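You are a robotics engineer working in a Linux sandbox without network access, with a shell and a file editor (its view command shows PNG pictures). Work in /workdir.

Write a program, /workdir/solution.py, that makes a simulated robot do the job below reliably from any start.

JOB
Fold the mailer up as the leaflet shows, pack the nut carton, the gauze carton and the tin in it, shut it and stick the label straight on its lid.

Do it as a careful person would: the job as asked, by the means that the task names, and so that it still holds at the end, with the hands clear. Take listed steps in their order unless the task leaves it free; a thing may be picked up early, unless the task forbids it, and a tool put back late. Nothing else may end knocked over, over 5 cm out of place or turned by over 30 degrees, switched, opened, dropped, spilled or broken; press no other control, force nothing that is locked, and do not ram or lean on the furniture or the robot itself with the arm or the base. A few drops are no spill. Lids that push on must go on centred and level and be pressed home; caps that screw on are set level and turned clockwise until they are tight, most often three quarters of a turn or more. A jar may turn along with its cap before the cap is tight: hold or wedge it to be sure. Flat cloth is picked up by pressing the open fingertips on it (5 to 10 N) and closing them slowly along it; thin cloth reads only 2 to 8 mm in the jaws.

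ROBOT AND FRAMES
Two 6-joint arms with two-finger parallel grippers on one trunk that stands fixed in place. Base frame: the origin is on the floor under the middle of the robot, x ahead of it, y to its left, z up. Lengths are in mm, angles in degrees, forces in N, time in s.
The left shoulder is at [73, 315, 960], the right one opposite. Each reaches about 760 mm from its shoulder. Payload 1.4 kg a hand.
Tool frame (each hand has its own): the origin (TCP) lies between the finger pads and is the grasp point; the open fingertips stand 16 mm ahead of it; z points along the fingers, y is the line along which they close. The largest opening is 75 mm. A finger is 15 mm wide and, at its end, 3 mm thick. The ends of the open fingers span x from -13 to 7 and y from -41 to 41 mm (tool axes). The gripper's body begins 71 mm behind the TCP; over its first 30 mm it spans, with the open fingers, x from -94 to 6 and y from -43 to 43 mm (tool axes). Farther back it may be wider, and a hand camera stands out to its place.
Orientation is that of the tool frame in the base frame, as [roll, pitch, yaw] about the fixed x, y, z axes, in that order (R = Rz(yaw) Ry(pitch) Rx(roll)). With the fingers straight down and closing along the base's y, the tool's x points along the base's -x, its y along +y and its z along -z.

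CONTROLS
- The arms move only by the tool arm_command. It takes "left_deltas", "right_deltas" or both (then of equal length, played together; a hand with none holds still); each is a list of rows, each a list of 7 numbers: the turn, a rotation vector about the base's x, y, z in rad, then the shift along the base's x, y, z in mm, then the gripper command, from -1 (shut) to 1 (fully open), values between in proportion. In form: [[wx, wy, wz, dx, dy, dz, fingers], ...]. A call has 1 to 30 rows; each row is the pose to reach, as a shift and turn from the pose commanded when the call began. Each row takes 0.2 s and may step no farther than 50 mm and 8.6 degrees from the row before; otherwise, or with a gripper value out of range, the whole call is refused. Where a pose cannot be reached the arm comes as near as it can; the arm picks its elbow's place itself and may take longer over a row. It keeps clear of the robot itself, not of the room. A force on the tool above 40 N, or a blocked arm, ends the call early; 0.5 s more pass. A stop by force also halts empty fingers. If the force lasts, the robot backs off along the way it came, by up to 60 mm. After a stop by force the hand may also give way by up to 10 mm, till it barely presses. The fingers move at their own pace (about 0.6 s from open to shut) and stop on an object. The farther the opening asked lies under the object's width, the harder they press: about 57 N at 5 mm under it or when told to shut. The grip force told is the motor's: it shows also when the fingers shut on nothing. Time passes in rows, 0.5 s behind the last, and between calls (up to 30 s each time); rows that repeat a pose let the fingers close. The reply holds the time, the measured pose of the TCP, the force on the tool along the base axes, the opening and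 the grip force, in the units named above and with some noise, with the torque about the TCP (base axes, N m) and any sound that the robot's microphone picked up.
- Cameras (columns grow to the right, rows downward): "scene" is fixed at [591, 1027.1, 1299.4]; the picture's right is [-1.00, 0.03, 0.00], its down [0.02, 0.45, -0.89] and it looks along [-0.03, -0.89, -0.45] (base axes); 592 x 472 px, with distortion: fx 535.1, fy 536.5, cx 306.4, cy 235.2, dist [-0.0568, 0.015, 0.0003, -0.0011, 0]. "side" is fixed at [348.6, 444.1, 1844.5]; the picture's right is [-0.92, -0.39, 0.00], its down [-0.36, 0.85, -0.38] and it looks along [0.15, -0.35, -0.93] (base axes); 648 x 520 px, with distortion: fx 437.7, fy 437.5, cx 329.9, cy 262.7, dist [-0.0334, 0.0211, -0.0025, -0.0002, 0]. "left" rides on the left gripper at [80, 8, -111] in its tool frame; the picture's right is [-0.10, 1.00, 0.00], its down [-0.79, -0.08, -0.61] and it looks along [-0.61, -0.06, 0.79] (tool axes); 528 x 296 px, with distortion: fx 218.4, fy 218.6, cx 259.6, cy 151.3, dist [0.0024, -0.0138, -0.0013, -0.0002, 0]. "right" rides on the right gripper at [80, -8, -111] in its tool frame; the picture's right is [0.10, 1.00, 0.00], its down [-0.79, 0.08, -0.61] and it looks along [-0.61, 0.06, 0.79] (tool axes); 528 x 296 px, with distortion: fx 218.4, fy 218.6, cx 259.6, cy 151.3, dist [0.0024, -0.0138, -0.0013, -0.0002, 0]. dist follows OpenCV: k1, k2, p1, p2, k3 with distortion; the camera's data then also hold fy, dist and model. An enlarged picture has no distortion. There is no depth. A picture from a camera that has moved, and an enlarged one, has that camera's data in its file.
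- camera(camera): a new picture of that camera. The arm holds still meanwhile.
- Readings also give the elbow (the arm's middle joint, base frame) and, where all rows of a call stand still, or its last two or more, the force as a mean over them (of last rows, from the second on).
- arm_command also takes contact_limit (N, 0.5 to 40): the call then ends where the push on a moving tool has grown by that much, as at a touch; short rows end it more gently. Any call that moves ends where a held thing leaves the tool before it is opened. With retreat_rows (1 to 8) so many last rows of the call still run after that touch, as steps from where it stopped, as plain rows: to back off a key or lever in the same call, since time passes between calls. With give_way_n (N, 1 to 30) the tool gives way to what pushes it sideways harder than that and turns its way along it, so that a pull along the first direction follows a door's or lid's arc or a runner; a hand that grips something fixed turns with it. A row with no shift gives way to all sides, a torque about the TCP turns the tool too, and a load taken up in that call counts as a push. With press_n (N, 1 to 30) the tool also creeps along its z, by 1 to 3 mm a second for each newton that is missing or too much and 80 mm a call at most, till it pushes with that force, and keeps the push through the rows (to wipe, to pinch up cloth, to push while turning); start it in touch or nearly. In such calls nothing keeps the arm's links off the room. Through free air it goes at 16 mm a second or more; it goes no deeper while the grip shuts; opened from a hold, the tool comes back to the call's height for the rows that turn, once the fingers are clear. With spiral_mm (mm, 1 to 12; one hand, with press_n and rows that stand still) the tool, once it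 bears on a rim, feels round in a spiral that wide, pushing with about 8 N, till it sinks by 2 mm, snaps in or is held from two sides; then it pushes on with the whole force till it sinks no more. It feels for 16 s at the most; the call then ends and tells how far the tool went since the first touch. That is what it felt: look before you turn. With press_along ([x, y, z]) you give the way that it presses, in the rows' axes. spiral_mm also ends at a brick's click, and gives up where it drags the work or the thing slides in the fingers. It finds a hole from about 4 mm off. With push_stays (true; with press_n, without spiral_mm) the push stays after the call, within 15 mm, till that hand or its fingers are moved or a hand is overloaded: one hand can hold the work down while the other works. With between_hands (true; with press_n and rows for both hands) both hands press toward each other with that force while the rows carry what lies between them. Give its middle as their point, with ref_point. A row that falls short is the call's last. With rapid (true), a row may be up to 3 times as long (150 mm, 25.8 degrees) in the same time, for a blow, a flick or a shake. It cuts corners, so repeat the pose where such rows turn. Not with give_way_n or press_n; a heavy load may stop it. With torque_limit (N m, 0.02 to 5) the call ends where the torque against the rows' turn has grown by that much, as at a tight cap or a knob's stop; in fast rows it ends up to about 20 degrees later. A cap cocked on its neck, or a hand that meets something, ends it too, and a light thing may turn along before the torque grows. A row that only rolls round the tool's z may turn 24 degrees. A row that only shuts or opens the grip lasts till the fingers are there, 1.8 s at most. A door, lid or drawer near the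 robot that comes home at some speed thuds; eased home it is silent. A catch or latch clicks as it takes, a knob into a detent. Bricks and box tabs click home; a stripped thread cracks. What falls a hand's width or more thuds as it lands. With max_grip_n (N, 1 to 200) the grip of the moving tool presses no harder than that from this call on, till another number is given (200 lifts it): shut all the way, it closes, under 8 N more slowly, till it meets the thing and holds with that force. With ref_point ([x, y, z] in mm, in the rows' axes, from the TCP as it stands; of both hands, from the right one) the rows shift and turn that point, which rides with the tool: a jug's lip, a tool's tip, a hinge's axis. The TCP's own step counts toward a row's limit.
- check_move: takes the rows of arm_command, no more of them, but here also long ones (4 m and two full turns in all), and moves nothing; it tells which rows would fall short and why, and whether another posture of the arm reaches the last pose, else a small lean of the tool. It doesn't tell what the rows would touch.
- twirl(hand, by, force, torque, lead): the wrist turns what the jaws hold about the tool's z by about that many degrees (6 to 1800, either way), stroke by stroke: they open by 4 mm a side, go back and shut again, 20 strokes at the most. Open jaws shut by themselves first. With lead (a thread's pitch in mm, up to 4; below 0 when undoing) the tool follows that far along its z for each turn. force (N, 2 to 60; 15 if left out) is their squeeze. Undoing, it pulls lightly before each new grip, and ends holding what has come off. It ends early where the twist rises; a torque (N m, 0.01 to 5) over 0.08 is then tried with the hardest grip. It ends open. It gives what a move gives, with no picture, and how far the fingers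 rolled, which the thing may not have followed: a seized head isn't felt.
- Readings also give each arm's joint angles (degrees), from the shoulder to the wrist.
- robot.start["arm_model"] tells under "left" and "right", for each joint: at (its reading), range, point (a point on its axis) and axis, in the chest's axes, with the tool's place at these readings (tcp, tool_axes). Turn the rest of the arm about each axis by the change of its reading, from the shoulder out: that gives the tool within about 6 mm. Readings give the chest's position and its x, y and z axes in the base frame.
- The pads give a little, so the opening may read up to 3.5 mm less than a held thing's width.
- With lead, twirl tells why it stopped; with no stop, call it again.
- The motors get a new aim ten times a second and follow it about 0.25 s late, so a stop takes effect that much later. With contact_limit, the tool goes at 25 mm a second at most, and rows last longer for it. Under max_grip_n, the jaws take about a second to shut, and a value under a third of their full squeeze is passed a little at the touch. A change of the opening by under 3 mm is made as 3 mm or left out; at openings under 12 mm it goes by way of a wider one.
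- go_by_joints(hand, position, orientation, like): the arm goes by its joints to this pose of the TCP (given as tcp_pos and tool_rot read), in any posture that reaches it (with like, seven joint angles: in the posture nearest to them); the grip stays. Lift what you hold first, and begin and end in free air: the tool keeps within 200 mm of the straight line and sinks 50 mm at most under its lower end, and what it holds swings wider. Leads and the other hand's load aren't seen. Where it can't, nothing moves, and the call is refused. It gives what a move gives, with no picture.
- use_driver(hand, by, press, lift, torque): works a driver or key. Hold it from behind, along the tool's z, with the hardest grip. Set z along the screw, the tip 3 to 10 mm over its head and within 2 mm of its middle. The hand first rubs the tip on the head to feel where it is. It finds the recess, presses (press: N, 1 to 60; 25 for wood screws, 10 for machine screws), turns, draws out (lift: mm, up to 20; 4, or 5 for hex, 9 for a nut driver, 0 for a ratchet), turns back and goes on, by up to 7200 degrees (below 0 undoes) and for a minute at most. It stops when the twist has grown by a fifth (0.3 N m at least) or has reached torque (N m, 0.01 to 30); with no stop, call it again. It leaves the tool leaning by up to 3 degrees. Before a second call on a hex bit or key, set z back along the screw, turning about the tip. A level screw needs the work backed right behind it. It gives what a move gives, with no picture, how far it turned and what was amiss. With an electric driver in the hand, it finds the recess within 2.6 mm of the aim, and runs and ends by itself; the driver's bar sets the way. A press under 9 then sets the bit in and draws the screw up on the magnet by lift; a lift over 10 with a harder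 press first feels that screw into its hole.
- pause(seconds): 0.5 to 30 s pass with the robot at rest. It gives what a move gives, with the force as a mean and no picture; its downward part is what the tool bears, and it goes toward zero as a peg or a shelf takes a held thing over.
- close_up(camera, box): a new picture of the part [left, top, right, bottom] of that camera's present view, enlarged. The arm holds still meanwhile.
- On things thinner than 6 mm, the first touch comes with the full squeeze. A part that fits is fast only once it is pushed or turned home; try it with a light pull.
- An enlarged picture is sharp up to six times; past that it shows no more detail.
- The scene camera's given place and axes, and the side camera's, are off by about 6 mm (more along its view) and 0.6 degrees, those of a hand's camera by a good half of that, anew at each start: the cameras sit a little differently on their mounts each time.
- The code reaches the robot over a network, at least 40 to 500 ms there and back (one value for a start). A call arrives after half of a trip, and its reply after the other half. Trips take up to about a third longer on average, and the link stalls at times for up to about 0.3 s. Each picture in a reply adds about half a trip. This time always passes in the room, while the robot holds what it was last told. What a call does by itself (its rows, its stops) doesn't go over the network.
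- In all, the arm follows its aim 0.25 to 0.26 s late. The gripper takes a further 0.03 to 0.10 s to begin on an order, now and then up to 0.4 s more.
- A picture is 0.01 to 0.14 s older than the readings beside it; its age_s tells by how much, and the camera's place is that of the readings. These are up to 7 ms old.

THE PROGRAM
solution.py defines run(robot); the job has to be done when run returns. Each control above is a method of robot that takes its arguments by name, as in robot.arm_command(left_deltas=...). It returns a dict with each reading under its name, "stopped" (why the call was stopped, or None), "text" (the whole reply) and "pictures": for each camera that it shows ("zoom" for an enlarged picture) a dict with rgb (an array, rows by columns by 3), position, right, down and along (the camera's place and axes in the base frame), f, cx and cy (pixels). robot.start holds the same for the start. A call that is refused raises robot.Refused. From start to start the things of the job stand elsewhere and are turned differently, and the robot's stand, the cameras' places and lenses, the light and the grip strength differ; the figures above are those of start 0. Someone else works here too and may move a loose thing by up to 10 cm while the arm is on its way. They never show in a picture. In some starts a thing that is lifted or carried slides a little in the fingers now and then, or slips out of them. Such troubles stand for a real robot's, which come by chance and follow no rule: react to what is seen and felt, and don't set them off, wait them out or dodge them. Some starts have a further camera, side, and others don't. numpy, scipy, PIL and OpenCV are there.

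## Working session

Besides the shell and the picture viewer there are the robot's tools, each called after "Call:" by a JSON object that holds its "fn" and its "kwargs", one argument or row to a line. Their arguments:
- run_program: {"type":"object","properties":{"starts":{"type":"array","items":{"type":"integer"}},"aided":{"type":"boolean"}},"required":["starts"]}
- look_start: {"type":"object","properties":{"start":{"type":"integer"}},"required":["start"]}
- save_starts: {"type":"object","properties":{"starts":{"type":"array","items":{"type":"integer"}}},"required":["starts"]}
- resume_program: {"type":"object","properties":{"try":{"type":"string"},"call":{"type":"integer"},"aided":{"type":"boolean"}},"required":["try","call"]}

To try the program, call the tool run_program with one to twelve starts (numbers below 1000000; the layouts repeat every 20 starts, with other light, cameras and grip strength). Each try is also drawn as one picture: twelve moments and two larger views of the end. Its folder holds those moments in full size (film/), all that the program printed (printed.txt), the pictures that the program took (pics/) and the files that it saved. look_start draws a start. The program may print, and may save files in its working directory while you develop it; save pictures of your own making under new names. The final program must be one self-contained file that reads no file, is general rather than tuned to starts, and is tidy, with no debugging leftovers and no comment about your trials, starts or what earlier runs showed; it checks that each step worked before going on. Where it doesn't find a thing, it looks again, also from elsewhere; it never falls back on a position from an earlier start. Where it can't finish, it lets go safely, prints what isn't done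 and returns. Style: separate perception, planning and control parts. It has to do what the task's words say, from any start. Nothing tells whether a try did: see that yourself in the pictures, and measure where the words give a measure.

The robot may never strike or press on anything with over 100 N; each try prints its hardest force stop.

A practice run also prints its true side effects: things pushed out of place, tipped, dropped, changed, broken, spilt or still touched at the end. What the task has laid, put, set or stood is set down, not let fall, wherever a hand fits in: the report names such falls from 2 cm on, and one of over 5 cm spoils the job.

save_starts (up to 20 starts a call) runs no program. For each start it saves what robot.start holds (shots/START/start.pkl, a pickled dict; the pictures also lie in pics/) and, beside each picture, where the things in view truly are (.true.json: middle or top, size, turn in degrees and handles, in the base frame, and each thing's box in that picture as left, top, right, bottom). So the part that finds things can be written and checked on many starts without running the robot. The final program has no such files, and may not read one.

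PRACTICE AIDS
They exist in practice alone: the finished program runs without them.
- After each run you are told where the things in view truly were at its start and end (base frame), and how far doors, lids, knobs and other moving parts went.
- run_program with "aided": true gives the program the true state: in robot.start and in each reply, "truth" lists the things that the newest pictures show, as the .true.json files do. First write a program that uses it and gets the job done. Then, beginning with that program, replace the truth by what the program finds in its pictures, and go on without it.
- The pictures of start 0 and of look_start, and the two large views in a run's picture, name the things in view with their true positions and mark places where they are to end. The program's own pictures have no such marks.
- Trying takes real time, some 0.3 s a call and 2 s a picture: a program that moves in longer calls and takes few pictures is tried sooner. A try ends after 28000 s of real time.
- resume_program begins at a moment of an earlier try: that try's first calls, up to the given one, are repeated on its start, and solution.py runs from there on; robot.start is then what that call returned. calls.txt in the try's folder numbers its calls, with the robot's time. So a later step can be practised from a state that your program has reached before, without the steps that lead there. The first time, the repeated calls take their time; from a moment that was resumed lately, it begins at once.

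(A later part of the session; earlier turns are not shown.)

```bash
cd /workdir
python3 - <<'E'
s=open('src/plan.py').read()
a=s.index("def behind(");b=s.index("def holding(")
s=s[:a]+'''def behind(F, panel, edge, inward, depth, R, finger=0):
    """The tool pose in which the shut fingers (or the one on this side), reaching this far past an edge, just touch the
    panel's outer face; None if they stand too steeply to it."""
    slant = np.arcsin(max(0, -F[:3, 2] @ R[:, 2]))
    for share in (1, .75, .5) if slant < np.radians(48) else ():
        pose = placed(R, apply(F, (*(edge + share * depth * np.cos(slant) * unit(inward)), 0)), foremost(R, F[:3, 2]))
        local = apply(inverse(F) @ pose, FINGER_POINTS[FINGER_POINTS[:, 1] * finger >= 0])
        pose[:3, 3] -= local[off_outline(panel, local) <= 0, 2].max(initial=0) * F[:3, 2]
        if above_table(pose) is pose:
            return pose


def above_table(pose):
    short = TABLE + 2.5 - apply(pose, foremost(pose[:3, :3], -UP))[2]
    return frame(p=short * UP) @ pose if short > 0 else pose


def leaving(goal, F, inward, depth, room):
    """Two goals that take the fingers off a panel's outer face and out from behind it."""
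    away = unit(-F[:3, 2] - 2 * max(F[2, 2], 0) * F[:3, :2] @ unit(inward))
    near = above_table(frame(p=room * away) @ goal.pose)
    return [Goal(pose, 0, folds=goal.folds) for pose in (near, frame(p=8 * away - (depth + 25) * near[:3, 2]) @ near)]


def sweeping(world, crease, panel, edge, inward, depth, angle, moment, turns):
    """The shut fingers push on a panel's outer face, take it round its crease and ease it back."""
    now = world.folds[crease]
    lever = (edge + depth * unit(inward) - PANELS[crease][1]) @ PANELS[crease][2]
    arc = [(a, min(1, (a - now) / 35)) for a in np.linspace(now, angle, int((angle - now) / 15) + 2)]
    arc += [(a, 0) for a in np.linspace(angle, max(now, 0.6 * angle), 4)[1:]]
    arc = [(a, share * moment / lever, world.panels(tilt=0, **{crease: a})[panel]) for a, share in arc]

    def stage(i, R):
        a, force, F = arc[i]
        goal = Goal(behind(F, panel, edge, inward, depth, R), 0, force * F[:3, 2], {'tilt': 0, crease: a}, (panel,))
        if goal.pose is None or -F[:3, 2] @ R[:, 2] > 0.65:
            return []
        if i == len(arc) - 1:
            return [goal] + leaving(goal, F, inward, depth, 10 + lever / 8)
        return [goal] if i else leaving(goal, F, inward, depth, 10)[::-1] + [goal]
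    return turns, [partial(stage, i) for i in range(len(arc))]


def tipping(world, tag, angle):
    """The shut fingers push on the tuck flap's far side edge and tip the mailer over the crease of an outer wall."""
    k, frames = ACROSS[tag], world.panels()
    pivot, axis = crease_line(frames, 'outer' + tag)

    def stage(a, force, backs, R):
        F = about(pivot, axis, -a) @ frames['tuck']
        way, through = k * F[:3, 0], -F[:3, 2] @ R[:, 2]
        pose = placed(R, apply(F, (-k * 71.9, 252, 0)), foremost(R, way) - 22 * UP)
        local = apply(inverse(F) @ pose, FINGER_POINTS)
        sunk = (71.9 + k * local[np.abs(local[:, 2] - CARD / 2) < 2, 0]).max(initial=0)
        return [Goal(frame(p=-(sunk + back) * way) @ pose, 0, force * way, {'roll': k * a, 'outer' + tag: a}, ('tuck',))
                for back in backs if through > 0.75]
    angles = np.linspace(0, angle, 4)
    stages = [partial(stage, 0, 0, (45, 12, 0))] + [partial(stage, a, 1.5, (0,)) for a in angles[1:]]
    stages += [partial(stage, a, 0, (0,)) for a in angles[-2:0:-1]] + [partial(stage, 0, 0, (0, 45))]
    G = world.ground[:3, :3]
    return fan(facing(G @ (0, 1, -.35), G[:, 0]), range(-24, 25, 8), range(-24, 25, 12), range(-84, 85, 14), (1, .3, .05)), stages


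def rolling(world, tag):
    """One finger raises a side flap and rolls its inner wall over and down; then both pinch the double wall."""
    k, now, G = ACROSS[tag], world.folds['outer' + tag], world.ground
    panel, edge, inward = 'inner' + tag, (k * 233, 0), (-k, 0)
    totals = np.r_[np.linspace(now, 90, int((90 - now) / 13) + 2), np.arange(105, 256, 15)]

    def stage(total, R):
        folds = {name + tag: np.clip(total - 90 * i, 0, 90) for i, name in enumerate(('outer', 'top', 'inner'))}
        F, across = world.panels(**folds)[panel], k * G[:3, 0] @ R[:, 1]
        pose = behind(F, panel, edge, inward, 25, R, -np.sign(across))
        if pose is None or (total > 200 and abs(across) < 0.99):
            return []
        gap = np.clip(99 - k * apply(inverse(G) @ pose, TIP)[0], 0, 75) if total > 100 else 0
        force = np.interp(total, (now, 45, 90, 120, 150), (0, 1, 1, 3.5, 2))
        goal = Goal(pose @ frame(p=(0, np.sign(across) * gap / 2, 0)), gap, force * F[:3, 2], folds, tuple(folds))
        if total == totals[-1]:
            middle = frame(p=(k * 84.8 - apply(inverse(G), pose[:3, 3])[0]) * G[:3, 0]) @ pose
            folds = dict.fromkeys(folds, 90)
            return [goal] + [Goal(middle @ frame(p=-back * UP), opening, folds=folds, touch=goal.touch)
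                             for back, opening in ((0, 14), (0, 30), (85, 30))]
        return [goal] if total > now else leaving(goal, F, inward, 25, 20)[::-1] + [goal]
    turns = fan(facing(G[:3, :3] @ (0, .45, -1), G[:3, 0]), range(-45, 46, 9), range(-24, 25, 6), (0,), (.2, .5, 0))
    return turns, [partial(stage, total) for total in totals]


'''+s[b:]
s=s.replace("OTHER = {","ACROSS = {'L': -1, 'R': 1}\nOTHER = {")
open('src/plan.py','w').write(s)
s=open('src/model.py').read()
s=s.replace('''folds may hold the tilt by which the whole mailer has rocked back on its back crease."""
''','''folds may hold the tilt by which the whole mailer has rocked back on its back crease, and its roll
    over a side crease (to the right if positive)."""
    roll = folds.get('roll', 0.0)
    if roll:
        base = base @ about(vec(np.sign(roll) * PANELS['outerR'][1][0], 0, CARD / 2), (0, 1, 0), roll)
''');open('src/model.py','w').write(s)
s=open('src/job.py').read()
s+='''
    def ear(self, hand, name):
        k, m, G = ACROSS[name[-1]], 1 if name.startswith('back') else -1, self.world.ground[:3, :3]
        turns = fan(facing(G @ (-.45 * k, .35, -1), G[:, 1]), range(-36, 37, 12), range(-36, 37, 12), range(-84, 85, 14), (.3, .3, .02))
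        self.sweep(hand, name, name, (118 * k, 113 * m), (0, -m), 43, 158, turns, [(0, -20 * k, 0), (.3, -50 * k, 0)])

    def tip(self, hand, tag, angle):
        rig, other = self.rig, OTHER[hand]
        work, hold = self.pair(hand, *tipping(self.world, tag, angle), [(0, 147 * ACROSS[tag], 0)], 16)
        self.hold(other, hold)
        self.travel(hand, work[0])
        rig.move({hand: work[1:6]}, speed=6)
        rig.wait(8)
        self.trace('tip', hand)
        rig.move({hand: work[6:]}, speed=8)
        self.let_go(other, hold)
        self.world.expect('outer' + tag, 0.45 * angle, 8)

    def roll(self, hand, tag):
        rig, other, k = self.rig, OTHER[hand], ACROSS[tag]
        work, hold = self.pair(hand, *rolling(self.world, tag), [(0, -35 * k, 0), (.3, -55 * k, 0)], 20)
        self.hold(other, hold)
        self.travel(hand, work[0])
        for i in range(1, len(work) - 2, 2):
            rig.move({hand: work[i:min(i + 2, len(work) - 2)]}, speed=5)
            self.trace('roll', hand)
        rig.move({hand: [Goal(work[-3].pose, 0)]}, dwell=8, max_grip_n=40)
        self.trace(f'pinch {rig.opening(hand)}', hand)
        rig.move({hand: work[-2:-1]}, dwell=3)
        rig.move({hand: work[-1:]}, speed=10)
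        self.let_go(other, hold)
        for name in work[-1].folds:
            self.world.expect(name, 90, 3)
'''
s=s.replace("range(1, top + 1, 2):","range(1, top + 1, 5):").replace("min(i + 2, top + 1)","min(i + 5, top + 1)")
open('src/job.py','w').write(s)
E
grep -n "def panels" -A4 src/world.py
cat /tmp/s.py - > /tmp/e.py <<'E'
@guarded
def run(robot):
    w,r,j=setup(robot);G=w.ground[:3,:3]
    j.ear('left','back_earL');j.ear('left','front_earL');j.look();r.checkpoint('ears')
    T=j.trace
    def tr(tag,hand): T(tag,hand);r.snap('side',at=(-60,0,60),w=170)
    j.trace=tr
    j.tip('right','L',36);j.look();r.checkpoint('tipped')
    j.roll('left','L');j.look();r.snap();r.checkpoint('rolled')
E
./mk.sh 041 back < /tmp/e.py && ./fk.sh | cut -c1-200 | tail -22
```

```text
146:    def panels(self, **folds):
147-        return panel_frames(self.base, {**self.folds, **folds})
148-
149-    def tool(self, posture):
150-        return posture.true_frames(self.x[self.at[posture.hand]])[-1]
resume 041_start1 call ['160', '412.6'] 412.6
plan 7s work z [ 0.6  0.1 -0.8] x [ 0.6 -0.7  0.4] -> [ 0.5  0.5 -0.7] [ 0.8 -0.5  0.3] hold [20.  4.  5.] z [-0.2  0.5 -0.8] x [-0.1 -0.9 -0.5]
plan 7s work z [ 0.4  0.3 -0.9] x [-0.9 -0.  -0.4] -> [ 0.6 -0.1 -0.8] [-0.7  0.4 -0.6] hold [20.  4.  5.] z [-0.2  0.5 -0.8] x [-0.1 -0.9 -0.5]
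plan 0s work z [ 0.   0.9 -0.3] x [ 0.  -0.3 -0.9] -> [ 0.   0.9 -0.3] [ 0.  -0.3 -0.9] hold [-143.    1.    5.] z [ 0.5  0.3 -0.8] x [-0.9  0.1 -0.5]
plan 8s work z [ 0.5  0.4 -0.8] x [ 0.  -0.9 -0.4] -> [ 0.   0.5 -0.9] [ 0.  -0.9 -0.5] hold [34.  4.  6.] z [-0.4  0.5 -0.8] x [-0.1 -0.9 -0.5]
calls 48 sim 196.9 cpu 24.345967531204224
```

Call:
{"fn": "resume_program", "kwargs": {
  "try": "041_start1",
  "call": 160,
  "aided": true
}}

```text
start 1: the program ran to its end; ended at 572 s after 39 calls; force stops 0; side effects: none; picture: runs/043_start1/film.png
truly, at the start (base frame, mm): mailer middle [404.0, -60.0, 741.0], turned -97.0 degrees; nut carton middle [609.0, 330.0, 758.0], turned 74.0 degrees; mailer inside top [408.0, -60.0, 743.0], turned -97.0 degrees; gauze carton middle [537.0, 351.0, 758.0], turned 74.0 degrees; tin middle [462.0, 372.0, 758.0], turned 74.0 degrees; label middle [484.0, -322.0, 815.0], turned -72.0 degrees; mailer right inner wall middle [379.0, -259.0, 741.0], turned to 0.0 degrees (shut 90.0, open 0.0); mailer right wall top middle [384.0, -222.0, 741.0], turned to 0.0 degrees (shut 90.0, open 0.0); label feeder middle [522.0, -309.0, 777.0], turned -72.0 degrees; mailer right outer wall middle [388.0, -183.0, 741.0], turned to -0.0 degrees (shut 90.0, open 0.0); mailer right front ear middle [303.0, -157.0, 741.0], turned to -0.0 degrees (shut 90.0, open 0.0); mailer right back ear middle [478.0, -179.0, 741.0], turned to 0.0 degrees (shut 90.0, open 0.0); order parts board middle [537.0, 351.0, 745.0], turned 74.0 degrees; mailer right lid wing middle [567.0, -184.0, 741.0], turned to 0.0 degrees (shut 90.0, open 0.0); mailer front wall middle [315.0, -49.0, 741.0], turned to 0.0 degrees (shut 90.0,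 open 0.0)
truly, at the end (base frame, mm): mailer middle [425.0, -9.0, 741.0], turned -96.0 degrees; nut carton middle [609.0, 330.0, 758.0], turned 74.0 degrees; mailer inside top [429.0, -9.0, 743.0], turned -96.0 degrees; gauze carton middle [537.0, 351.0, 758.0], turned 74.0 degrees; tin middle [462.0, 372.0, 758.0], turned 74.0 degrees; label middle [484.0, -322.0, 815.0], turned -72.0 degrees; mailer right front ear middle [347.0, -110.0, 773.0], turned to -0.8 degrees (shut 90.0, open 0.0); mailer left front ear middle [372.0, 106.0, 774.0], turned to 7.3 degrees (shut 90.0, open 0.0); mailer right lid wing middle [513.0, -122.0, 856.0], turned to 0.7 degrees (shut 90.0, open 0.0); mailer left lid wing middle [534.0, 84.0, 856.0], turned to 0.0 degrees (shut 90.0, open 0.0); mailer right wall top middle [408.0, -171.0, 742.0], turned to -0.2 degrees (shut 90.0, open 0.0); mailer tuck flap middle [555.0, -22.0, 935.0], turned to 0.5 degrees (shut 90.0, open 0.0); mailer right inner wall middle [404.0, -209.0, 742.0], turned to 0.2 degrees (shut 90.0, open 0.0); mailer right outer wall middle [412.0, -132.0, 742.0], turned to 0.0 degrees (shut 90.0, open 0.0); mailer front wall middle [358.0, -2.0, 774.0], turned to 67.0 degrees (shut 90.0, open 0.0); mailer right back ear middle [480.0, -124.0, 773.0], turned to -1.3 degrees (shut 90.0, open 0.0)
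truly, parts that move: mailer right inner wall turns from 90 (shut) to 0 (open) degrees: 0 at the start, 0 to 0.2 on the way, 0.2 at the end; mailer right wall top turns from 90 (shut) to 0 (open) degrees: 0 at the start, -0.2 to 0 on the way, -0.2 at the end; mailer right outer wall turns from 90 (shut) to 0 (open) degrees: -0 at the start, -0 to -0 on the way, 0 at the end; mailer right front ear turns from 90 (shut) to 0 (open) degrees: -0 at the start, -0.8 to -0 on the way, -0.8 at the end; mailer right back ear turns from 90 (shut) to 0 (open) degrees: 0 at the start, -1.4 to 0 on the way, -1.3 at the end; mailer right lid wing turns from 90 (shut) to 0 (open) degrees: 0 at the start, 0 to 0.8 on the way, 0.7 at the end; mailer front wall turns from 90 (shut) to 0 (open) degrees: 0 at the start, 0 to 98 on the way, 67 at the end; mailer left lid wing turns from 90 (shut) to 0 (open) degrees: 0 at the start, 0 to 0 on the way, 0 at the end
plan 7s work z [ 0.6  0.1 -0.8] x [ 0.6 -0.7  0.4] -> [ 0.5  0.5 -0.7] [ 0.8 -0.5  0.3] hold [20.  4.  5.] z [-0.2  0.5 -0.8] x [-0.1 -0.9 -0.5]
sweep l[-119.6 39.6 14.7] e[1.7 1.6 2.8] F[-2. 4. -2.] M[-1. -5. 1.] 1 0 beL=39 F=84 B=83
sweep l[-81.7 31.6 18.5] e[0.9 -2.6 -0.5] F[-3. -4. 2.] M[-1. -5. 1.] 1 0 beL=110 F=84 B=74
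sweep l[-58.2 35.8 11.9] e[2.2 5.2 5.7] F[-2. -4. 2.] M[-1. -5. 1.] 1 0 beL=130 F=84 B=52
plan 6s work z [ 0.4  0.3 -0.9] x [-0.9 -0.  -0.4] -> [ 0.6 -0.1 -0.8] [-0.7  0.4 -0.6] hold [20.  4.  5.] z [-0.2  0.5 -0.8] x [-0.1 -0.9 -0.5]
sweep l[-123.3 -48.3 13.5] e[-2.2 2.3 1.3] F[-2. -4. 1.] M[-2. -3. 1.] -0 0 feL=11 F=90 B=58 beL=77
sweep l[-108.3 -36.7 16.7] e[16.1 16.6 2.5] F[-7. -6. 5.] M[6. 3. 1.] -8 0 feL=4 F=98 B=59 beL=77
sweep l[-71. -48.3 9.7] e[7.5 17.1 5.8] F[-2. -4. 3.] M[6. 2. 1.] -8 0 feL=14 F=98 B=59 beL=77
look ?B ?beL ?oL ?tL ?iL ?wL M[2. 5. 1.] -8 0 F=84 B=60 feL=5 beL=77
   saw [ 409.2   -8.3 -103.9] F=85 B=60 feL=5 beL=78
plan 0s work z [ 0.   0.9 -0.3] x [ 0.  -0.3 -0.9] -> [ 0.   0.9 -0.3] [ 0.  -0.3 -0.9] hold [-143.    1.    5.] z [ 0.5  0.3 -0.8] x [-0.9  0.1 -0.5]
tip r[-51.8 181.9 242.8] e[-3.7 -6.6 -14.8] F[7. -2. 2.] M[-21. -3. 78.] 1 35 tL=21 oL=13 feL=18 beL=77 F=48
look ?B ?lid ?beL ?oL ?tL ?iL M[-3. 16. 1.] 8 0 F=67 B=69 feL=7 beL=77 tL=9
   saw [430.4 -10.2 -96.3] F=66 B=68 feL=8 beL=78 tL=9 beR=-2
   the left hand gets no farther than stage 0 of its stroke 19
   the left hand gets no farther than stage 0 of its stroke 19
   the left hand gets no farther than stage 0 of its stroke 19
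EXC Failed('no room for both hands') [('run', 1559), ('roll', 1413), ('pair', 1491), ('pair', 1336)]
```

```bash
cd /workdir && ./hd.sh
```

```text
(no output)
```

View /workdir/runs/043_start1/mont0.jpg

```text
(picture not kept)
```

```bash
cd /workdir && python3 - <<'E'
s=open('src/plan.py').read()
s=s.replace('''depth, angle, moment, turns):
    """The shut fingers push on a panel's outer face, take it round its crease and ease it back."""''','''depth, angle, moment, turns, standoff=lambda angle: 50):
    """The shut fingers push on a panel's outer face, take it round its crease and ease it back. The standoff tells how
    far their tips may be from the panel when it is their flank that bears on its edge."""''')
s=s.replace('''        if goal.pose is None or -F[:3, 2] @ R[:, 2] > 0.65:
            return []
''','''        if goal.pose is None or -F[:3, 2] @ R[:, 2] > 0.65:
            return []
        if -apply(inverse(F) @ goal.pose, foremost(R, F[:3, 2]))[2] > standoff(max(a, angle * (force == 0 < i))):
            return []
''').replace("standoff(max(a, angle * (force == 0 < i)))","standoff(a)")
open('src/plan.py','w').write(s)
s=open('src/job.py').read()
s=s.replace("(0, -m), 43, 158, turns, [(0, -20 * k, 0), (.3, -50 * k, 0)])","(0, -m), 40, 158, turns, [(0, -20 * k, 0), (.3, -50 * k, 0)],\n                   lambda a: np.interp(a, (30, 110), (9, 2) if m > 0 else (2, 6)))")
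s=s.replace("[(0, 147 * ACROSS[tag], 0)], 16)","[(0, 124 * ACROSS[tag], 0)], 20)")
open('src/job.py','w').write(s)
E
./mk.sh 041 back < /tmp/e.py && ./fk.sh | cut -c1-200 | tail -22
```

```text
resume 041_start1 call ['160', '412.6'] 412.6
EXC TypeError('Job.sweep() takes 10 positional arguments but 11 were given') [('run', 1558), ('ear', 1400)]
calls 0 sim 0 cpu 0.06334280967712402
```

```bash
cd /workdir && sed -i 's/depth, angle, options, spots):/depth, angle, options, spots, *more):/; s/crease_length(crease), options)/crease_length(crease), options, *more)/' src/job.py; ./mk.sh 041 back < /tmp/e.py && ./fk.sh | cut -c1-200 | tail -22
```

```text
resume 041_start1 call ['160', '412.6'] 412.6
plan 7s work z [ 0.4 -0.1 -0.9] x [ 0.6 -0.7  0.4] -> [ 0.5  0.5 -0.7] [ 0.8 -0.5  0.3] hold [20.  4.  5.] z [-0.2  0.5 -0.8] x [-0.1 -0.9 -0.5]
plan 6s work z [ 0.4  0.3 -0.9] x [-0.9  0.4 -0.2] -> [ 0.6 -0.1 -0.8] [-0.8  0.2 -0.6] hold [20.  4.  5.] z [-0.2  0.5 -0.8] x [-0.1 -0.9 -0.5]
plan 0s work z [ 0.   0.9 -0.3] x [ 0.  -0.3 -0.9] -> [ 0.   0.9 -0.3] [ 0.  -0.3 -0.9] hold [-120.   -2.    4.] z [ 0.5  0.3 -0.8] x [ 0.7 -0.7  0.2]
plan 8s work z [ 0.5  0.4 -0.8] x [ 0.  -0.9 -0.4] -> [ 0.   0.5 -0.9] [ 0.  -0.9 -0.5] hold [34.  4.  6.] z [-0.4  0.5 -0.8] x [-0.1 -0.9 -0.5]
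calls 47 sim 200.0 cpu 23.011985540390015
```

Call:
{"fn": "resume_program", "kwargs": {
  "try": "041_start1",
  "call": 160,
  "aided": true
}}

```text
start 1: the program ran to its end; ended at 574 s after 38 calls; force stops 0; side effects: none; picture: runs/044_start1/film.png
truly, at the start (base frame, mm): mailer middle [404.0, -60.0, 741.0], turned -97.0 degrees; nut carton middle [609.0, 330.0, 758.0], turned 74.0 degrees; mailer inside top [408.0, -60.0, 743.0], turned -97.0 degrees; gauze carton middle [537.0, 351.0, 758.0], turned 74.0 degrees; tin middle [462.0, 372.0, 758.0], turned 74.0 degrees; label middle [484.0, -322.0, 815.0], turned -72.0 degrees; mailer right inner wall middle [379.0, -259.0, 741.0], turned to 0.0 degrees (shut 90.0, open 0.0); mailer right wall top middle [384.0, -222.0, 741.0], turned to 0.0 degrees (shut 90.0, open 0.0); label feeder middle [522.0, -309.0, 777.0], turned -72.0 degrees; mailer right outer wall middle [388.0, -183.0, 741.0], turned to -0.0 degrees (shut 90.0, open 0.0); mailer right front ear middle [303.0, -157.0, 741.0], turned to -0.0 degrees (shut 90.0, open 0.0); mailer right back ear middle [478.0, -179.0, 741.0], turned to 0.0 degrees (shut 90.0, open 0.0); order parts board middle [537.0, 351.0, 745.0], turned 74.0 degrees; mailer right lid wing middle [567.0, -184.0, 741.0], turned to 0.0 degrees (shut 90.0, open 0.0); mailer front wall middle [315.0, -49.0, 741.0], turned to 0.0 degrees (shut 90.0, open 0.0)
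truly, at the end (base frame, mm): mailer middle [404.0, -9.0, 741.0], turned -97.0 degrees; nut carton middle [609.0, 330.0, 758.0], turned 74.0 degrees; mailer inside top [408.0, -10.0, 743.0], turned -97.0 degrees; gauze carton middle [537.0, 351.0, 758.0], turned 74.0 degrees; tin middle [462.0, 372.0, 758.0], turned 74.0 degrees; label middle [484.0, -322.0, 815.0], turned -72.0 degrees; mailer left front ear middle [365.0, 99.0, 779.0], turned to 43.0 degrees (shut 90.0, open 0.0); mailer right front ear middle [325.0, -109.0, 773.0], turned to -0.8 degrees (shut 90.0, open 0.0); mailer right lid wing middle [520.0, -127.0, 839.0], turned to 0.7 degrees (shut 90.0, open 0.0); mailer right wall top middle [385.0, -171.0, 742.0], turned to -0.2 degrees (shut 90.0, open 0.0); mailer right inner wall middle [381.0, -209.0, 742.0], turned to 0.2 degrees (shut 90.0, open 0.0); mailer right outer wall middle [390.0, -132.0, 742.0], turned to 0.0 degrees (shut 90.0, open 0.0); mailer left inner wall middle [428.0, 190.0, 754.0], turned to -0.0 degrees (shut 90.0, open 0.0); mailer left wall top middle [424.0, 152.0, 750.0], turned to 0.2 degrees (shut 90.0, open 0.0); mailer front wall middle [337.0, -1.0, 774.0], turned to 67.4 degrees (shut 90.0, open 0.0); mailer right back ear middle [466.0, -126.0, 768.0], turned to -1.3 degrees (shut 90.0, open 0.0)
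truly, parts that move: mailer right inner wall turns from 90 (shut) to 0 (open) degrees: 0 at the start, 0 to 0.2 on the way, 0.2 at the end; mailer right wall top turns from 90 (shut) to 0 (open) degrees: 0 at the start, -0.2 to 0 on the way, -0.2 at the end; mailer right outer wall turns from 90 (shut) to 0 (open) degrees: -0 at the start, -0 to -0 on the way, 0 at the end; mailer right front ear turns from 90 (shut) to 0 (open) degrees: -0 at the start, -0.8 to -0 on the way, -0.8 at the end; mailer right back ear turns from 90 (shut) to 0 (open) degrees: 0 at the start, -1.4 to 0 on the way, -1.3 at the end; mailer right lid wing turns from 90 (shut) to 0 (open) degrees: 0 at the start, 0 to 0.8 on the way, 0.7 at the end; mailer front wall turns from 90 (shut) to 0 (open) degrees: 0 at the start, 0 to 92.8 on the way, 67.4 at the end; mailer left lid wing turns from 90 (shut) to 0 (open) degrees: 0 at the start, 0 to 0 on the way, 0 at the end
plan 7s work z [ 0.4 -0.1 -0.9] x [ 0.6 -0.7  0.4] -> [ 0.5  0.5 -0.7] [ 0.8 -0.5  0.3] hold [20.  4.  5.] z [-0.2  0.5 -0.8] x [-0.1 -0.9 -0.5]
sweep l[-118. 41.9 14. ] e[1.1 0.1 5. ] F[-1. 6. -2.] M[-2. -4. 1.] 1 0 beL=37 F=84 B=82
sweep l[-79. 30.6 25.9] e[-2.6 -3.5 -3.9] F[-1. -1. -1.] M[-2. -4. 1.] 1 0 beL=115 F=84 B=70
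sweep l[-58. 38.2 16.2] e[2. 3.4 4.3] F[-2. -5. 3.] M[-2. -4. 1.] 1 0 beL=121 F=84 B=40
plan 6s work z [ 0.4  0.3 -0.9] x [-0.9  0.4 -0.2] -> [ 0.6 -0.1 -0.8] [-0.8  0.2 -0.6] hold [20.  4.  5.] z [-0.2  0.5 -0.8] x [-0.1 -0.9 -0.5]
sweep l[-115.5 -40.9 17.8] e[-4.7 4.7 2. ] F[-0. -5. 1.] M[-3. -3. 1.] -0 0 feL=22 F=91 B=50 beL=71
sweep l[-103.5 -40.6 9.9] e[18.8 18.6 10.5] F[-8. -6. 4.] M[1. -2. 1.] -0 0 feL=66 F=93 B=50 beL=71
sweep l[-96. -47.4 10. ] e[33.9 9. 7.2] F[-9. -4. 4.] M[10. 1. 1.] -1 0 feL=72 F=93 B=51 beL=71
look ?B ?lid ?tuck ?oL ?iL ?wL M[2. 5. 1.] -1 0 F=84 B=52 feL=43 beL=71
   saw [408.4  -9.2 -96.6] F=84 B=52 feL=43 beL=71
plan 0s work z [-0.   0.9 -0.3] x [-0.  -0.3 -0.9] -> [-0.   0.9 -0.3] [-0.  -0.3 -0.9] hold [-121.    0.    6.] z [ 0.7 -0.  -0.8] x [-0.8  0.  -0.7]
tip r[-47.9 195.1 212.1] e[1.5 1.9 3.9] F[6. -4. -0.] M[-19. -5. 54.] 1 37 oL=37 feL=54 beL=71 F=61 B=52
look ?B ?lid ?tuck ?beL ?oL ?wL M[0. -4. 1.] -0 0 F=67 B=53 feL=43 beL=71 oL=6
   saw [409.4 -10.7 -97.2] F=67 B=53 feL=44 beL=71 oL=6
   the left hand gets no farther than stage 0 of its stroke 19
   the left hand gets no farther than stage 0 of its stroke 19
   the left hand gets no farther than stage 0 of its stroke 19
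EXC Failed('no room for both hands') [('run', 1563), ('roll', 1417), ('pair', 1495), ('pair', 1339)]
```

```bash
cd /workdir && ./hd.sh
```

```text
(no output)
```

View /workdir/runs/044_start1/mont0.jpg

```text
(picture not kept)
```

```bash
cd /workdir
cat /tmp/s.py - > /tmp/e.py <<'E'
@guarded
def run(robot):
    w,r,j=setup(robot);G=w.ground[:3,:3];k=-1
    turns = fan(facing(G @ (-.45 * k, .35, -1), G[:, 1]), range(-36, 37, 12), range(-36, 37, 12), range(-84, 85, 14), (.3, .3, .02))
    j.sweep('left','back_earL','back_earL',(-120,113),(0,-1),46,135,turns,[(0,20,0)],lambda a:np.interp(a,(30,110),(9,2)));j.look()
    T=j.trace
    def tr(tag,hand): T(tag,hand);r.snap('scene',at=(-60,0,60),w=130)
    j.trace=tr
    j.tip('right','L',40);j.look();r.checkpoint('tipped')
    j.roll('left','L');j.look();r.snap();r.checkpoint('rolled')
E
./mk.sh 042 ears < /tmp/e.py && ./fk.sh | cut -c1-200 | tail -22
```

```text
resume 042_start1 call ['193', '535.1'] 535.1
plan 0s work z [ 0.6  0.3 -0.8] x [ 0.7 -0.7  0.2] -> [ 0.5  0.5 -0.7] [ 0.7 -0.7  0.1] hold [20.  4.  5.] z [-0.2  0.5 -0.8] x [-0.1 -0.9 -0.5]
plan 0s work z [-0.   0.9 -0.3] x [-0.  -0.3 -0.9] -> [-0.   0.9 -0.3] [-0.  -0.3 -0.9] hold [-120.   -2.    4.] z [ 0.5  0.3 -0.8] x [ 0.7 -0.7  0.2]
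plan 2s work z [ 0.3  0.4 -0.9] x [-0.  -0.9 -0.4] -> [ 0.   0.4 -0.9] [-0.  -0.9 -0.4] hold [55.  4.  5.] z [-0.2  0.5 -0.8] x [-0.1 -0.9 -0.5]
calls 38 sim 151.39999999999998 cpu 4.1257712841033936
```

Call:
{"fn": "resume_program", "kwargs": {
  "try": "042_start1",
  "call": 193,
  "aided": true
}}

```text
start 1: the program ran to its end; ended at 635 s after 26 calls; force stops 0; side effects: none; picture: runs/045_start1/film.png
truly, at the start (base frame, mm): mailer middle [404.0, -60.0, 741.0], turned -97.0 degrees; nut carton middle [609.0, 330.0, 758.0], turned 74.0 degrees; mailer inside top [408.0, -60.0, 743.0], turned -97.0 degrees; gauze carton middle [537.0, 351.0, 758.0], turned 74.0 degrees; tin middle [462.0, 372.0, 758.0], turned 74.0 degrees; label middle [484.0, -322.0, 815.0], turned -72.0 degrees; mailer right inner wall middle [379.0, -259.0, 741.0], turned to 0.0 degrees (shut 90.0, open 0.0); mailer right wall top middle [384.0, -222.0, 741.0], turned to 0.0 degrees (shut 90.0, open 0.0); label feeder middle [522.0, -309.0, 777.0], turned -72.0 degrees; mailer right outer wall middle [388.0, -183.0, 741.0], turned to -0.0 degrees (shut 90.0, open 0.0); mailer right front ear middle [303.0, -157.0, 741.0], turned to -0.0 degrees (shut 90.0, open 0.0); mailer right back ear middle [478.0, -179.0, 741.0], turned to 0.0 degrees (shut 90.0, open 0.0); order parts board middle [537.0, 351.0, 745.0], turned 74.0 degrees; mailer right lid wing middle [567.0, -184.0, 741.0], turned to 0.0 degrees (shut 90.0, open 0.0); mailer front wall middle [315.0, -49.0, 741.0], turned to 0.0 degrees (shut 90.0, open 0.0)
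truly, at the end (base frame, mm): mailer middle [398.0, -2.0, 741.0], turned -94.0 degrees; nut carton middle [609.0, 330.0, 758.0], turned 74.0 degrees; mailer inside top [402.0, -2.0, 743.0], turned -94.0 degrees; gauze carton middle [537.0, 351.0, 758.0], turned 74.0 degrees; tin middle [462.0, 372.0, 758.0], turned 74.0 degrees; label middle [484.0, -322.0, 815.0], turned -72.0 degrees; mailer right front ear middle [328.0, -106.0, 774.0], turned to -0.8 degrees (shut 90.0, open 0.0); mailer left front ear middle [364.0, 81.0, 781.0], turned to 100.6 degrees (shut 90.0, open 0.0); mailer right lid wing middle [508.0, -113.0, 847.0], turned to 0.7 degrees (shut 90.0, open 0.0); mailer left lid wing middle [523.0, 93.0, 847.0], turned to 0.0 degrees (shut 90.0, open 0.0); mailer left inner wall middle [412.0, 198.0, 755.0], turned to -0.0 degrees (shut 90.0, open 0.0); mailer right wall top middle [387.0, -164.0, 742.0], turned to -0.2 degrees (shut 90.0, open 0.0); mailer left wall top middle [410.0, 160.0, 750.0], turned to 0.2 degrees (shut 90.0, open 0.0); mailer right inner wall middle [384.0, -202.0, 742.0], turned to 0.2 degrees (shut 90.0, open 0.0); mailer left back ear middle [459.0, 92.0, 781.0], turned to 58.5 degrees (shut 90.0, open 0.0); mailer right outer wall middle [390.0, -125.0, 742.0], turned to 0.0 degrees (shut 90.0, open 0.0)
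truly, parts that move: mailer right inner wall turns from 90 (shut) to 0 (open) degrees: 0 at the start, 0 to 0.2 on the way, 0.2 at the end; mailer right wall top turns from 90 (shut) to 0 (open) degrees: 0 at the start, -0.2 to 0 on the way, -0.2 at the end; mailer right outer wall turns from 90 (shut) to 0 (open) degrees: -0 at the start, -0 to -0 on the way, 0 at the end; mailer right front ear turns from 90 (shut) to 0 (open) degrees: -0 at the start, -0.8 to -0 on the way, -0.8 at the end; mailer right back ear turns from 90 (shut) to 0 (open) degrees: 0 at the start, -1.4 to 0 on the way, -1.3 at the end; mailer right lid wing turns from 90 (shut) to 0 (open) degrees: 0 at the start, 0 to 0.8 on the way, 0.7 at the end; mailer front wall turns from 90 (shut) to 0 (open) degrees: 0 at the start, 0 to 93 on the way, 74.7 at the end; mailer left lid wing turns from 90 (shut) to 0 (open) degrees: 0 at the start, 0 to 0 on the way, 0 at the end
plan 0s work z [ 0.6  0.3 -0.8] x [ 0.7 -0.7  0.2] -> [ 0.5  0.5 -0.7] [ 0.7 -0.7  0.1] hold [20.  4.  5.] z [-0.2  0.5 -0.8] x [-0.1 -0.9 -0.5]
sweep l[-110.4 32.1 17.9] e[1.3 0.6 1. ] F[-2. 4. -3.] M[-2. -4. 1.] 1 0 beL=61 F=75 B=74 feL=101
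sweep l[-66.3 29.3 15.2] e[-0.8 5.1 3. ] F[-3. -4. 3.] M[-2. -4. 1.] 1 0 beL=106 feL=101 F=75 B=50
look ?B ?lid ?tuck ?oL ?tL ?iL M[-3. -3. 1.] 1 0 F=75 B=59 feL=101 beL=58
   saw [402.6  -2.1 -94.6] F=74 B=58 lid=2 feL=102 beL=58
plan 0s work z [-0.   0.9 -0.3] x [-0.  -0.3 -0.9] -> [-0.   0.9 -0.3] [-0.  -0.3 -0.9] hold [-123.    4.    5.] z [ 0.5  0.3 -0.8] x [ 0.1 -1.  -0.2]
tip r[-73.4 176.2 222.5] e[2.2 2.6 5.4] F[7. -4. -1.] M[-24. -5. 60.] 1 41 oL=41 feL=101 beL=58 F=75
look ?F ?B ?lid ?tuck ?oL ?beR M[0. -5. 1.] 1 0 F=75 B=59 feL=101 beL=58 oL=7
   saw [403.4  -3.5 -94.4] F=74 B=59 feL=101 beL=58 oL=7
   the left hand gets no farther than stage 0 of its stroke 19
   the left hand gets no farther than stage 0 of its stroke 19
   the left hand gets no farther than stage 0 of its stroke 19
EXC Failed('no room for both hands') [('run', 1564), ('roll', 1417), ('pair', 1495), ('pair', 1339)]
```

View /workdir/runs/045_start1/mont0.jpg

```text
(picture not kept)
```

```bash
cd /workdir && python3 - <<'E'
s=open('src/job.py').read()
s=s.replace("""        rig.move({hand: work[6:]}, speed=8)
        self.let_go(other, hold)
""","""        rig.move({hand: work[6:7]}, speed=8)
        self.let_go(other, hold)
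        rig.move({hand: work[7:]}, speed=8)
""");open('src/job.py','w').write(s)
E
cat /tmp/s.py - > /tmp/e.py <<'E'
@guarded
def run(robot):
    w,r,j=setup(robot);G=w.ground[:3,:3];k=-1
    j.tip('right','L',44);j.look();r.checkpoint('tipped')
    T=j.trace
    def tr(tag,hand): T(tag,hand);r.snap('scene',at=(-60,0,60),w=130)
    j.trace=tr
    j.roll('left','L');j.look();r.snap();r.checkpoint('rolled')
E
./mk.sh 045 tipped < /tmp/e.py && ./fk.sh | cut -c1-200 | tail -22
```

```text
resume 045_start1 call ['219', '634.7'] 634.7
plan 0s work z [ 0.   0.9 -0.3] x [-0.  -0.3 -0.9] -> [ 0.   0.9 -0.3] [-0.  -0.3 -0.9] hold [-123.    4.    5.] z [ 0.5  0.3 -0.8] x [ 0.1 -1.  -0.2]
plan 1s work z [ 0.3  0.5 -0.8] x [ 0.  -0.9 -0.5] -> [ 0.   0.4 -0.9] [ 0.  -0.9 -0.4] hold [52.  0.  6.] z [-0.7  0.  -0.8] x [ 0.8 -0.  -0.7]
calls 29 sim 106.7 cpu 2.3680219650268555
```

Call:
{"fn": "resume_program", "kwargs": {
  "try": "045_start1",
  "call": 219,
  "aided": true
}}

```text
start 1: the program ran to its end; ended at 751 s after 48 calls; force stops 0; side effects: none; picture: runs/046_start1/film.png
truly, at the start (base frame, mm): mailer middle [404.0, -60.0, 741.0], turned -97.0 degrees; nut carton middle [609.0, 330.0, 758.0], turned 74.0 degrees; mailer inside top [408.0, -60.0, 743.0], turned -97.0 degrees; gauze carton middle [537.0, 351.0, 758.0], turned 74.0 degrees; tin middle [462.0, 372.0, 758.0], turned 74.0 degrees; label middle [484.0, -322.0, 815.0], turned -72.0 degrees; mailer right inner wall middle [379.0, -259.0, 741.0], turned to 0.0 degrees (shut 90.0, open 0.0); mailer right wall top middle [384.0, -222.0, 741.0], turned to 0.0 degrees (shut 90.0, open 0.0); label feeder middle [522.0, -309.0, 777.0], turned -72.0 degrees; mailer right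 outer wall middle [388.0, -183.0, 741.0], turned to -0.0 degrees (shut 90.0, open 0.0); mailer right front ear middle [303.0, -157.0, 741.0], turned to -0.0 degrees (shut 90.0, open 0.0); mailer right back ear middle [478.0, -179.0, 741.0], turned to 0.0 degrees (shut 90.0, open 0.0); order parts board middle [537.0, 351.0, 745.0], turned 74.0 degrees; mailer right lid wing middle [567.0, -184.0, 741.0], turned to 0.0 degrees (shut 90.0, open 0.0); mailer front wall middle [315.0, -49.0, 741.0], turned to 0.0 degrees (shut 90.0, open 0.0)
truly, at the end (base frame, mm): mailer middle [449.0, 28.0, 741.0], turned -70.0 degrees; nut carton middle [609.0, 330.0, 758.0], turned 74.0 degrees; mailer inside top [453.0, 29.0, 743.0], turned -70.0 degrees; gauze carton middle [537.0, 351.0, 758.0], turned 74.0 degrees; tin middle [462.0, 372.0, 758.0], turned 74.0 degrees; label middle [484.0, -322.0, 815.0], turned -72.0 degrees; mailer left inner wall middle [414.0, 125.0, 818.0], turned to 67.7 degrees (shut 90.0, open 0.0); mailer left wall top middle [403.0, 154.0, 799.0], turned to 35.4 degrees (shut 90.0, open 0.0); mailer left lid wing middle [516.0, 162.0, 852.0], turned to 0.0 degrees (shut 90.0, open 0.0); mailer right front ear middle [426.0, -96.0, 774.0], turned to -0.8 degrees (shut 90.0, open 0.0); mailer left front ear middle [382.0, 95.0, 781.0], turned to 87.5 degrees (shut 90.0, open 0.0); mailer left outer wall middle [411.0, 132.0, 769.0], turned to 49.5 degrees (shut 90.0, open 0.0); mailer left back ear middle [463.0, 133.0, 782.0], turned to 66.2 degrees (shut 90.0, open 0.0); mailer tuck flap middle [586.0, 77.0, 928.0], turned to 0.9 degrees (shut 90.0, open 0.0); mailer lid middle [551.0, 64.0, 852.0], turned to 0.4 degrees (shut 90.0, open 0.0);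 mailer front wall middle [389.0, 6.0, 775.0], turned to 74.8 degrees (shut 90.0, open 0.0)
truly, parts that move: mailer right inner wall turns from 90 (shut) to 0 (open) degrees: 0 at the start, 0 to 1.2 on the way, 1.2 at the end; mailer right wall top turns from 90 (shut) to 0 (open) degrees: 0 at the start, -0.2 to 1.2 on the way, 1.1 at the end; mailer right outer wall turns from 90 (shut) to 0 (open) degrees: -0 at the start, -0 to 0.2 on the way, 0.1 at the end; mailer right front ear turns from 90 (shut) to 0 (open) degrees: -0 at the start, -0.8 to -0 on the way, -0.8 at the end; mailer right back ear turns from 90 (shut) to 0 (open) degrees: 0 at the start, -1.3 to 0 on the way, -1.3 at the end; mailer right lid wing turns from 90 (shut) to 0 (open) degrees: 0 at the start, 0 to 0.7 on the way, 0.7 at the end; mailer front wall turns from 90 (shut) to 0 (open) degrees: 0 at the start, 0 to 74.8 on the way, 74.8 at the end; mailer left lid wing turns from 90 (shut) to 0 (open) degrees: 0 at the start, 0 to 0 on the way, 0 at the end
plan 0s work z [ 0.   0.9 -0.3] x [-0.  -0.3 -0.9] -> [ 0.   0.9 -0.3] [-0.  -0.3 -0.9] hold [-123.    4.    5.] z [ 0.5  0.3 -0.8] x [ 0.1 -1.  -0.2]
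tip r[-89.4 175.7 222. ] e[1.6 2.7 6.6] F[7. -4. -1.] M[-28. -6. 65.] 0 46 oL=46 feL=100 beL=61 F=75 B=60
look ?B ?beR ?oR ?tR ?iR ?wR M[-34. 42. 1.] 24 0 F=75 B=66 feL=100 beL=60 oL=22
   saw [452.8  24.8 -70.3] F=74 B=65 feL=101 beL=60 oL=23
plan 1s work z [ 0.5  0.3 -0.9] x [-0.  -0.9 -0.3] -> [-0.   0.3 -0.9] [-0.  -0.9 -0.3] hold [52.  2.  6.] z [-0.6  0.2 -0.7] x [ 0.5 -0.6 -0.6]
roll l[-220.3 -7.3 15.5] e[1.6 -0.6 1.4] F[-1. -3. 2.] M[-4. -4. 1.] 0 0 F=75 B=66 oL=22
roll l[-186.2 -4.3 75.8] e[-2. -3.5 -4.3] F[-1. -0. -2.] M[-4. -4. 1.] 0 0 iL=5 tL=5 F=75 B=65 oL=42 beL=61
roll l[-141.3 -5.3 106.5] e[-0.6 -2.2 -0.4] F[-3. -3. -0.] M[-4. -4. 1.] 0 0 iL=8 tL=9 F=75 B=63 oL=59 feL=100
roll l[-92.9 -5.9 116.3] e[-0.4 0.5 1.6] F[-4. -3. -0.] M[-4. -4. 1.] 0 0 iL=6 tL=7 F=75 oL=84 B=63 feL=100
roll l[-93.4 4.5 99.9] e[-3.8 1.3 0.7] F[-5. -3. 2.] M[-4. -4. 1.] 0 0 iL=11 tL=13 oL=94 F=75 beL=99 feL=106 B=63
roll l[-91.8 9.3 76.4] e[-3.2 0.7 -0.4] F[-2. -3. 2.] M[-4. -4. 1.] 0 0 iL=13 tL=40 oL=95 beL=100 feL=110 F=74 B=63
roll l[-93.7 11. 47.2] e[-0.4 0.4 1.3] F[-0. -1. 4.] M[-4. -4. 1.] 0 0 tL=64 iL=27 oL=92 beL=96 feL=102 F=74 B=63
roll l[-69.5 1.5 52.5] e[-1.4 -1.5 0.2] F[-3. -2. 1.] M[-4. -4. 1.] 0 0 iL=54 tL=67 oL=87 feL=89 beL=88 F=74 B=63
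roll l[-76.8 1.3 38.6] e[-1.4 -1.7 -1.9] F[2. 1. 4.] M[-4. -4. 1.] 0 0 iL=84 tL=61 oL=88 feL=89 beL=89 F=74 B=63
roll l[-81.8 0.8 35.5] e[-3. -2.4 -3.7] F[2. 1. 2.] M[-4. -4. 1.] 0 0 iL=113 oL=90 tL=55 feL=89 beL=89 F=74 B=63
pinch 8.9 l[-84.5 1.2 35.8] e[-0.3 -2.8 -4. ] F[-0. 0. 4.] M[-4. -4. 1.] 0 0 iL=123 oL=90 tL=55 feL=90 beL=90 F=75 B=63
look ?B ?beR ?oR ?tR ?iR ?wR M[-4. -3. 1.] 0 0 F=75 B=63 feL=88 beL=66 oL=50 tL=35 iL=68
   saw [453.3  26.7 -70.4] F=74 B=63 feL=87 beL=66 oL=51 tL=36 iL=68
```

View /workdir/runs/046_start1/mont0.jpg

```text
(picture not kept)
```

```bash
cd /workdir
cat /tmp/s.py - > /tmp/e.py <<'E'
@guarded
def run(robot):
    w,r,j=setup(robot);G=w.ground[:3,:3];k=-1;hand,other='left','right'
    def tr(tag,hand='left'): r.say(f'{tag} {r.opening("left")}',[hand]);r.snap('scene',at=(-60,0,60),w=130)
    work, hold = j.pair(hand, *rolling(w,'L'), [(0, -35 * k, 0), (.3, -55 * k, 0)], 20)
    j.hold(other, hold);j.travel(hand, work[0]);r.move({hand:work[1:-2]},speed=5)
    R=facing((0,.62,-1),(1,0,0))
    if R[:,0]@(G.T@work[-3].pose[:3,0])<0: R=R*(-1,-1,1)
    P=lambda z:at(w,(-84.8,15,z),R)
    r.move({hand:[Goal(P(22),14)]},speed=4);r.move({hand:[Goal(P(22),0)]},dwell=8,max_grip_n=5);tr('light')
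    for n in ('outerL','topL','innerL','front_earL','back_earL'): w.expect(n,90)
    j.let_go(other,hold)
    for args in (('front','front',(35,-123.9),(0,1),16,93,200,fan(facing(G@(-.3,.6,-1),G[:,1]),range(-24,37,12),range(-36,37,12),range(-84,85,14),(1,.3,.1))),
      ('back','tuck',(71.9,255),(-1,0),32,102,200,fan(facing(G@(-1,.3,-.4),G[:,1]),range(-36,37,12),range(-36,37,12),range(-84,85,14),(.3,.3,.03)))):
        wk=j.planner.choose(other,*sweeping(w,*args),j.other_arm(other))[1]
        j.travel(other,wk[0]);r.move({other:wk[1:-5]},speed=5,dwell=5);tr(args[0],other);r.move({other:wk[-5:]},speed=8);tr('off',other);w.expect(args[0],88)
    j.park(other)
    r.move({hand:[Goal(P(22),0)]},dwell=8,max_grip_n=40);tr('hard')
    r.move({hand:[Goal(P(22),0)]},dwell=4,max_grip_n=3)
    for z,f in ((12,4),(4,4),(4,12),(4,20)):
        r.move({hand:[Goal(P(z),0,-f*UP)]},speed=3,dwell=3);tr('down')
    r.move({hand:[Goal(P(4),0,-10*UP)]},dwell=8,max_grip_n=40);tr('hard')
    r.move({hand:[Goal(P(4),0),Goal(P(4),30)]},dwell=4);r.move({hand:[P(4)@frame(p=-110*UP)]},speed=10)
    j.look();r.snap();r.checkpoint('rolled')
E
./mk.sh 046 tipped < /tmp/e.py && ./fk.sh | cut -c1-200 | tail -22
```

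```text
resume 046_start1 call ['233', '688.2'] 688.2
plan 1s work z [ 0.5  0.3 -0.9] x [-0.  -0.9 -0.3] -> [-0.   0.3 -0.9] [-0.  -0.9 -0.3] hold [52.  2.  6.] z [-0.6  0.2 -0.7] x [ 0.5 -0.6 -0.6]
calls 31 sim 120.60000000000001 cpu 2.2414581775665283
```

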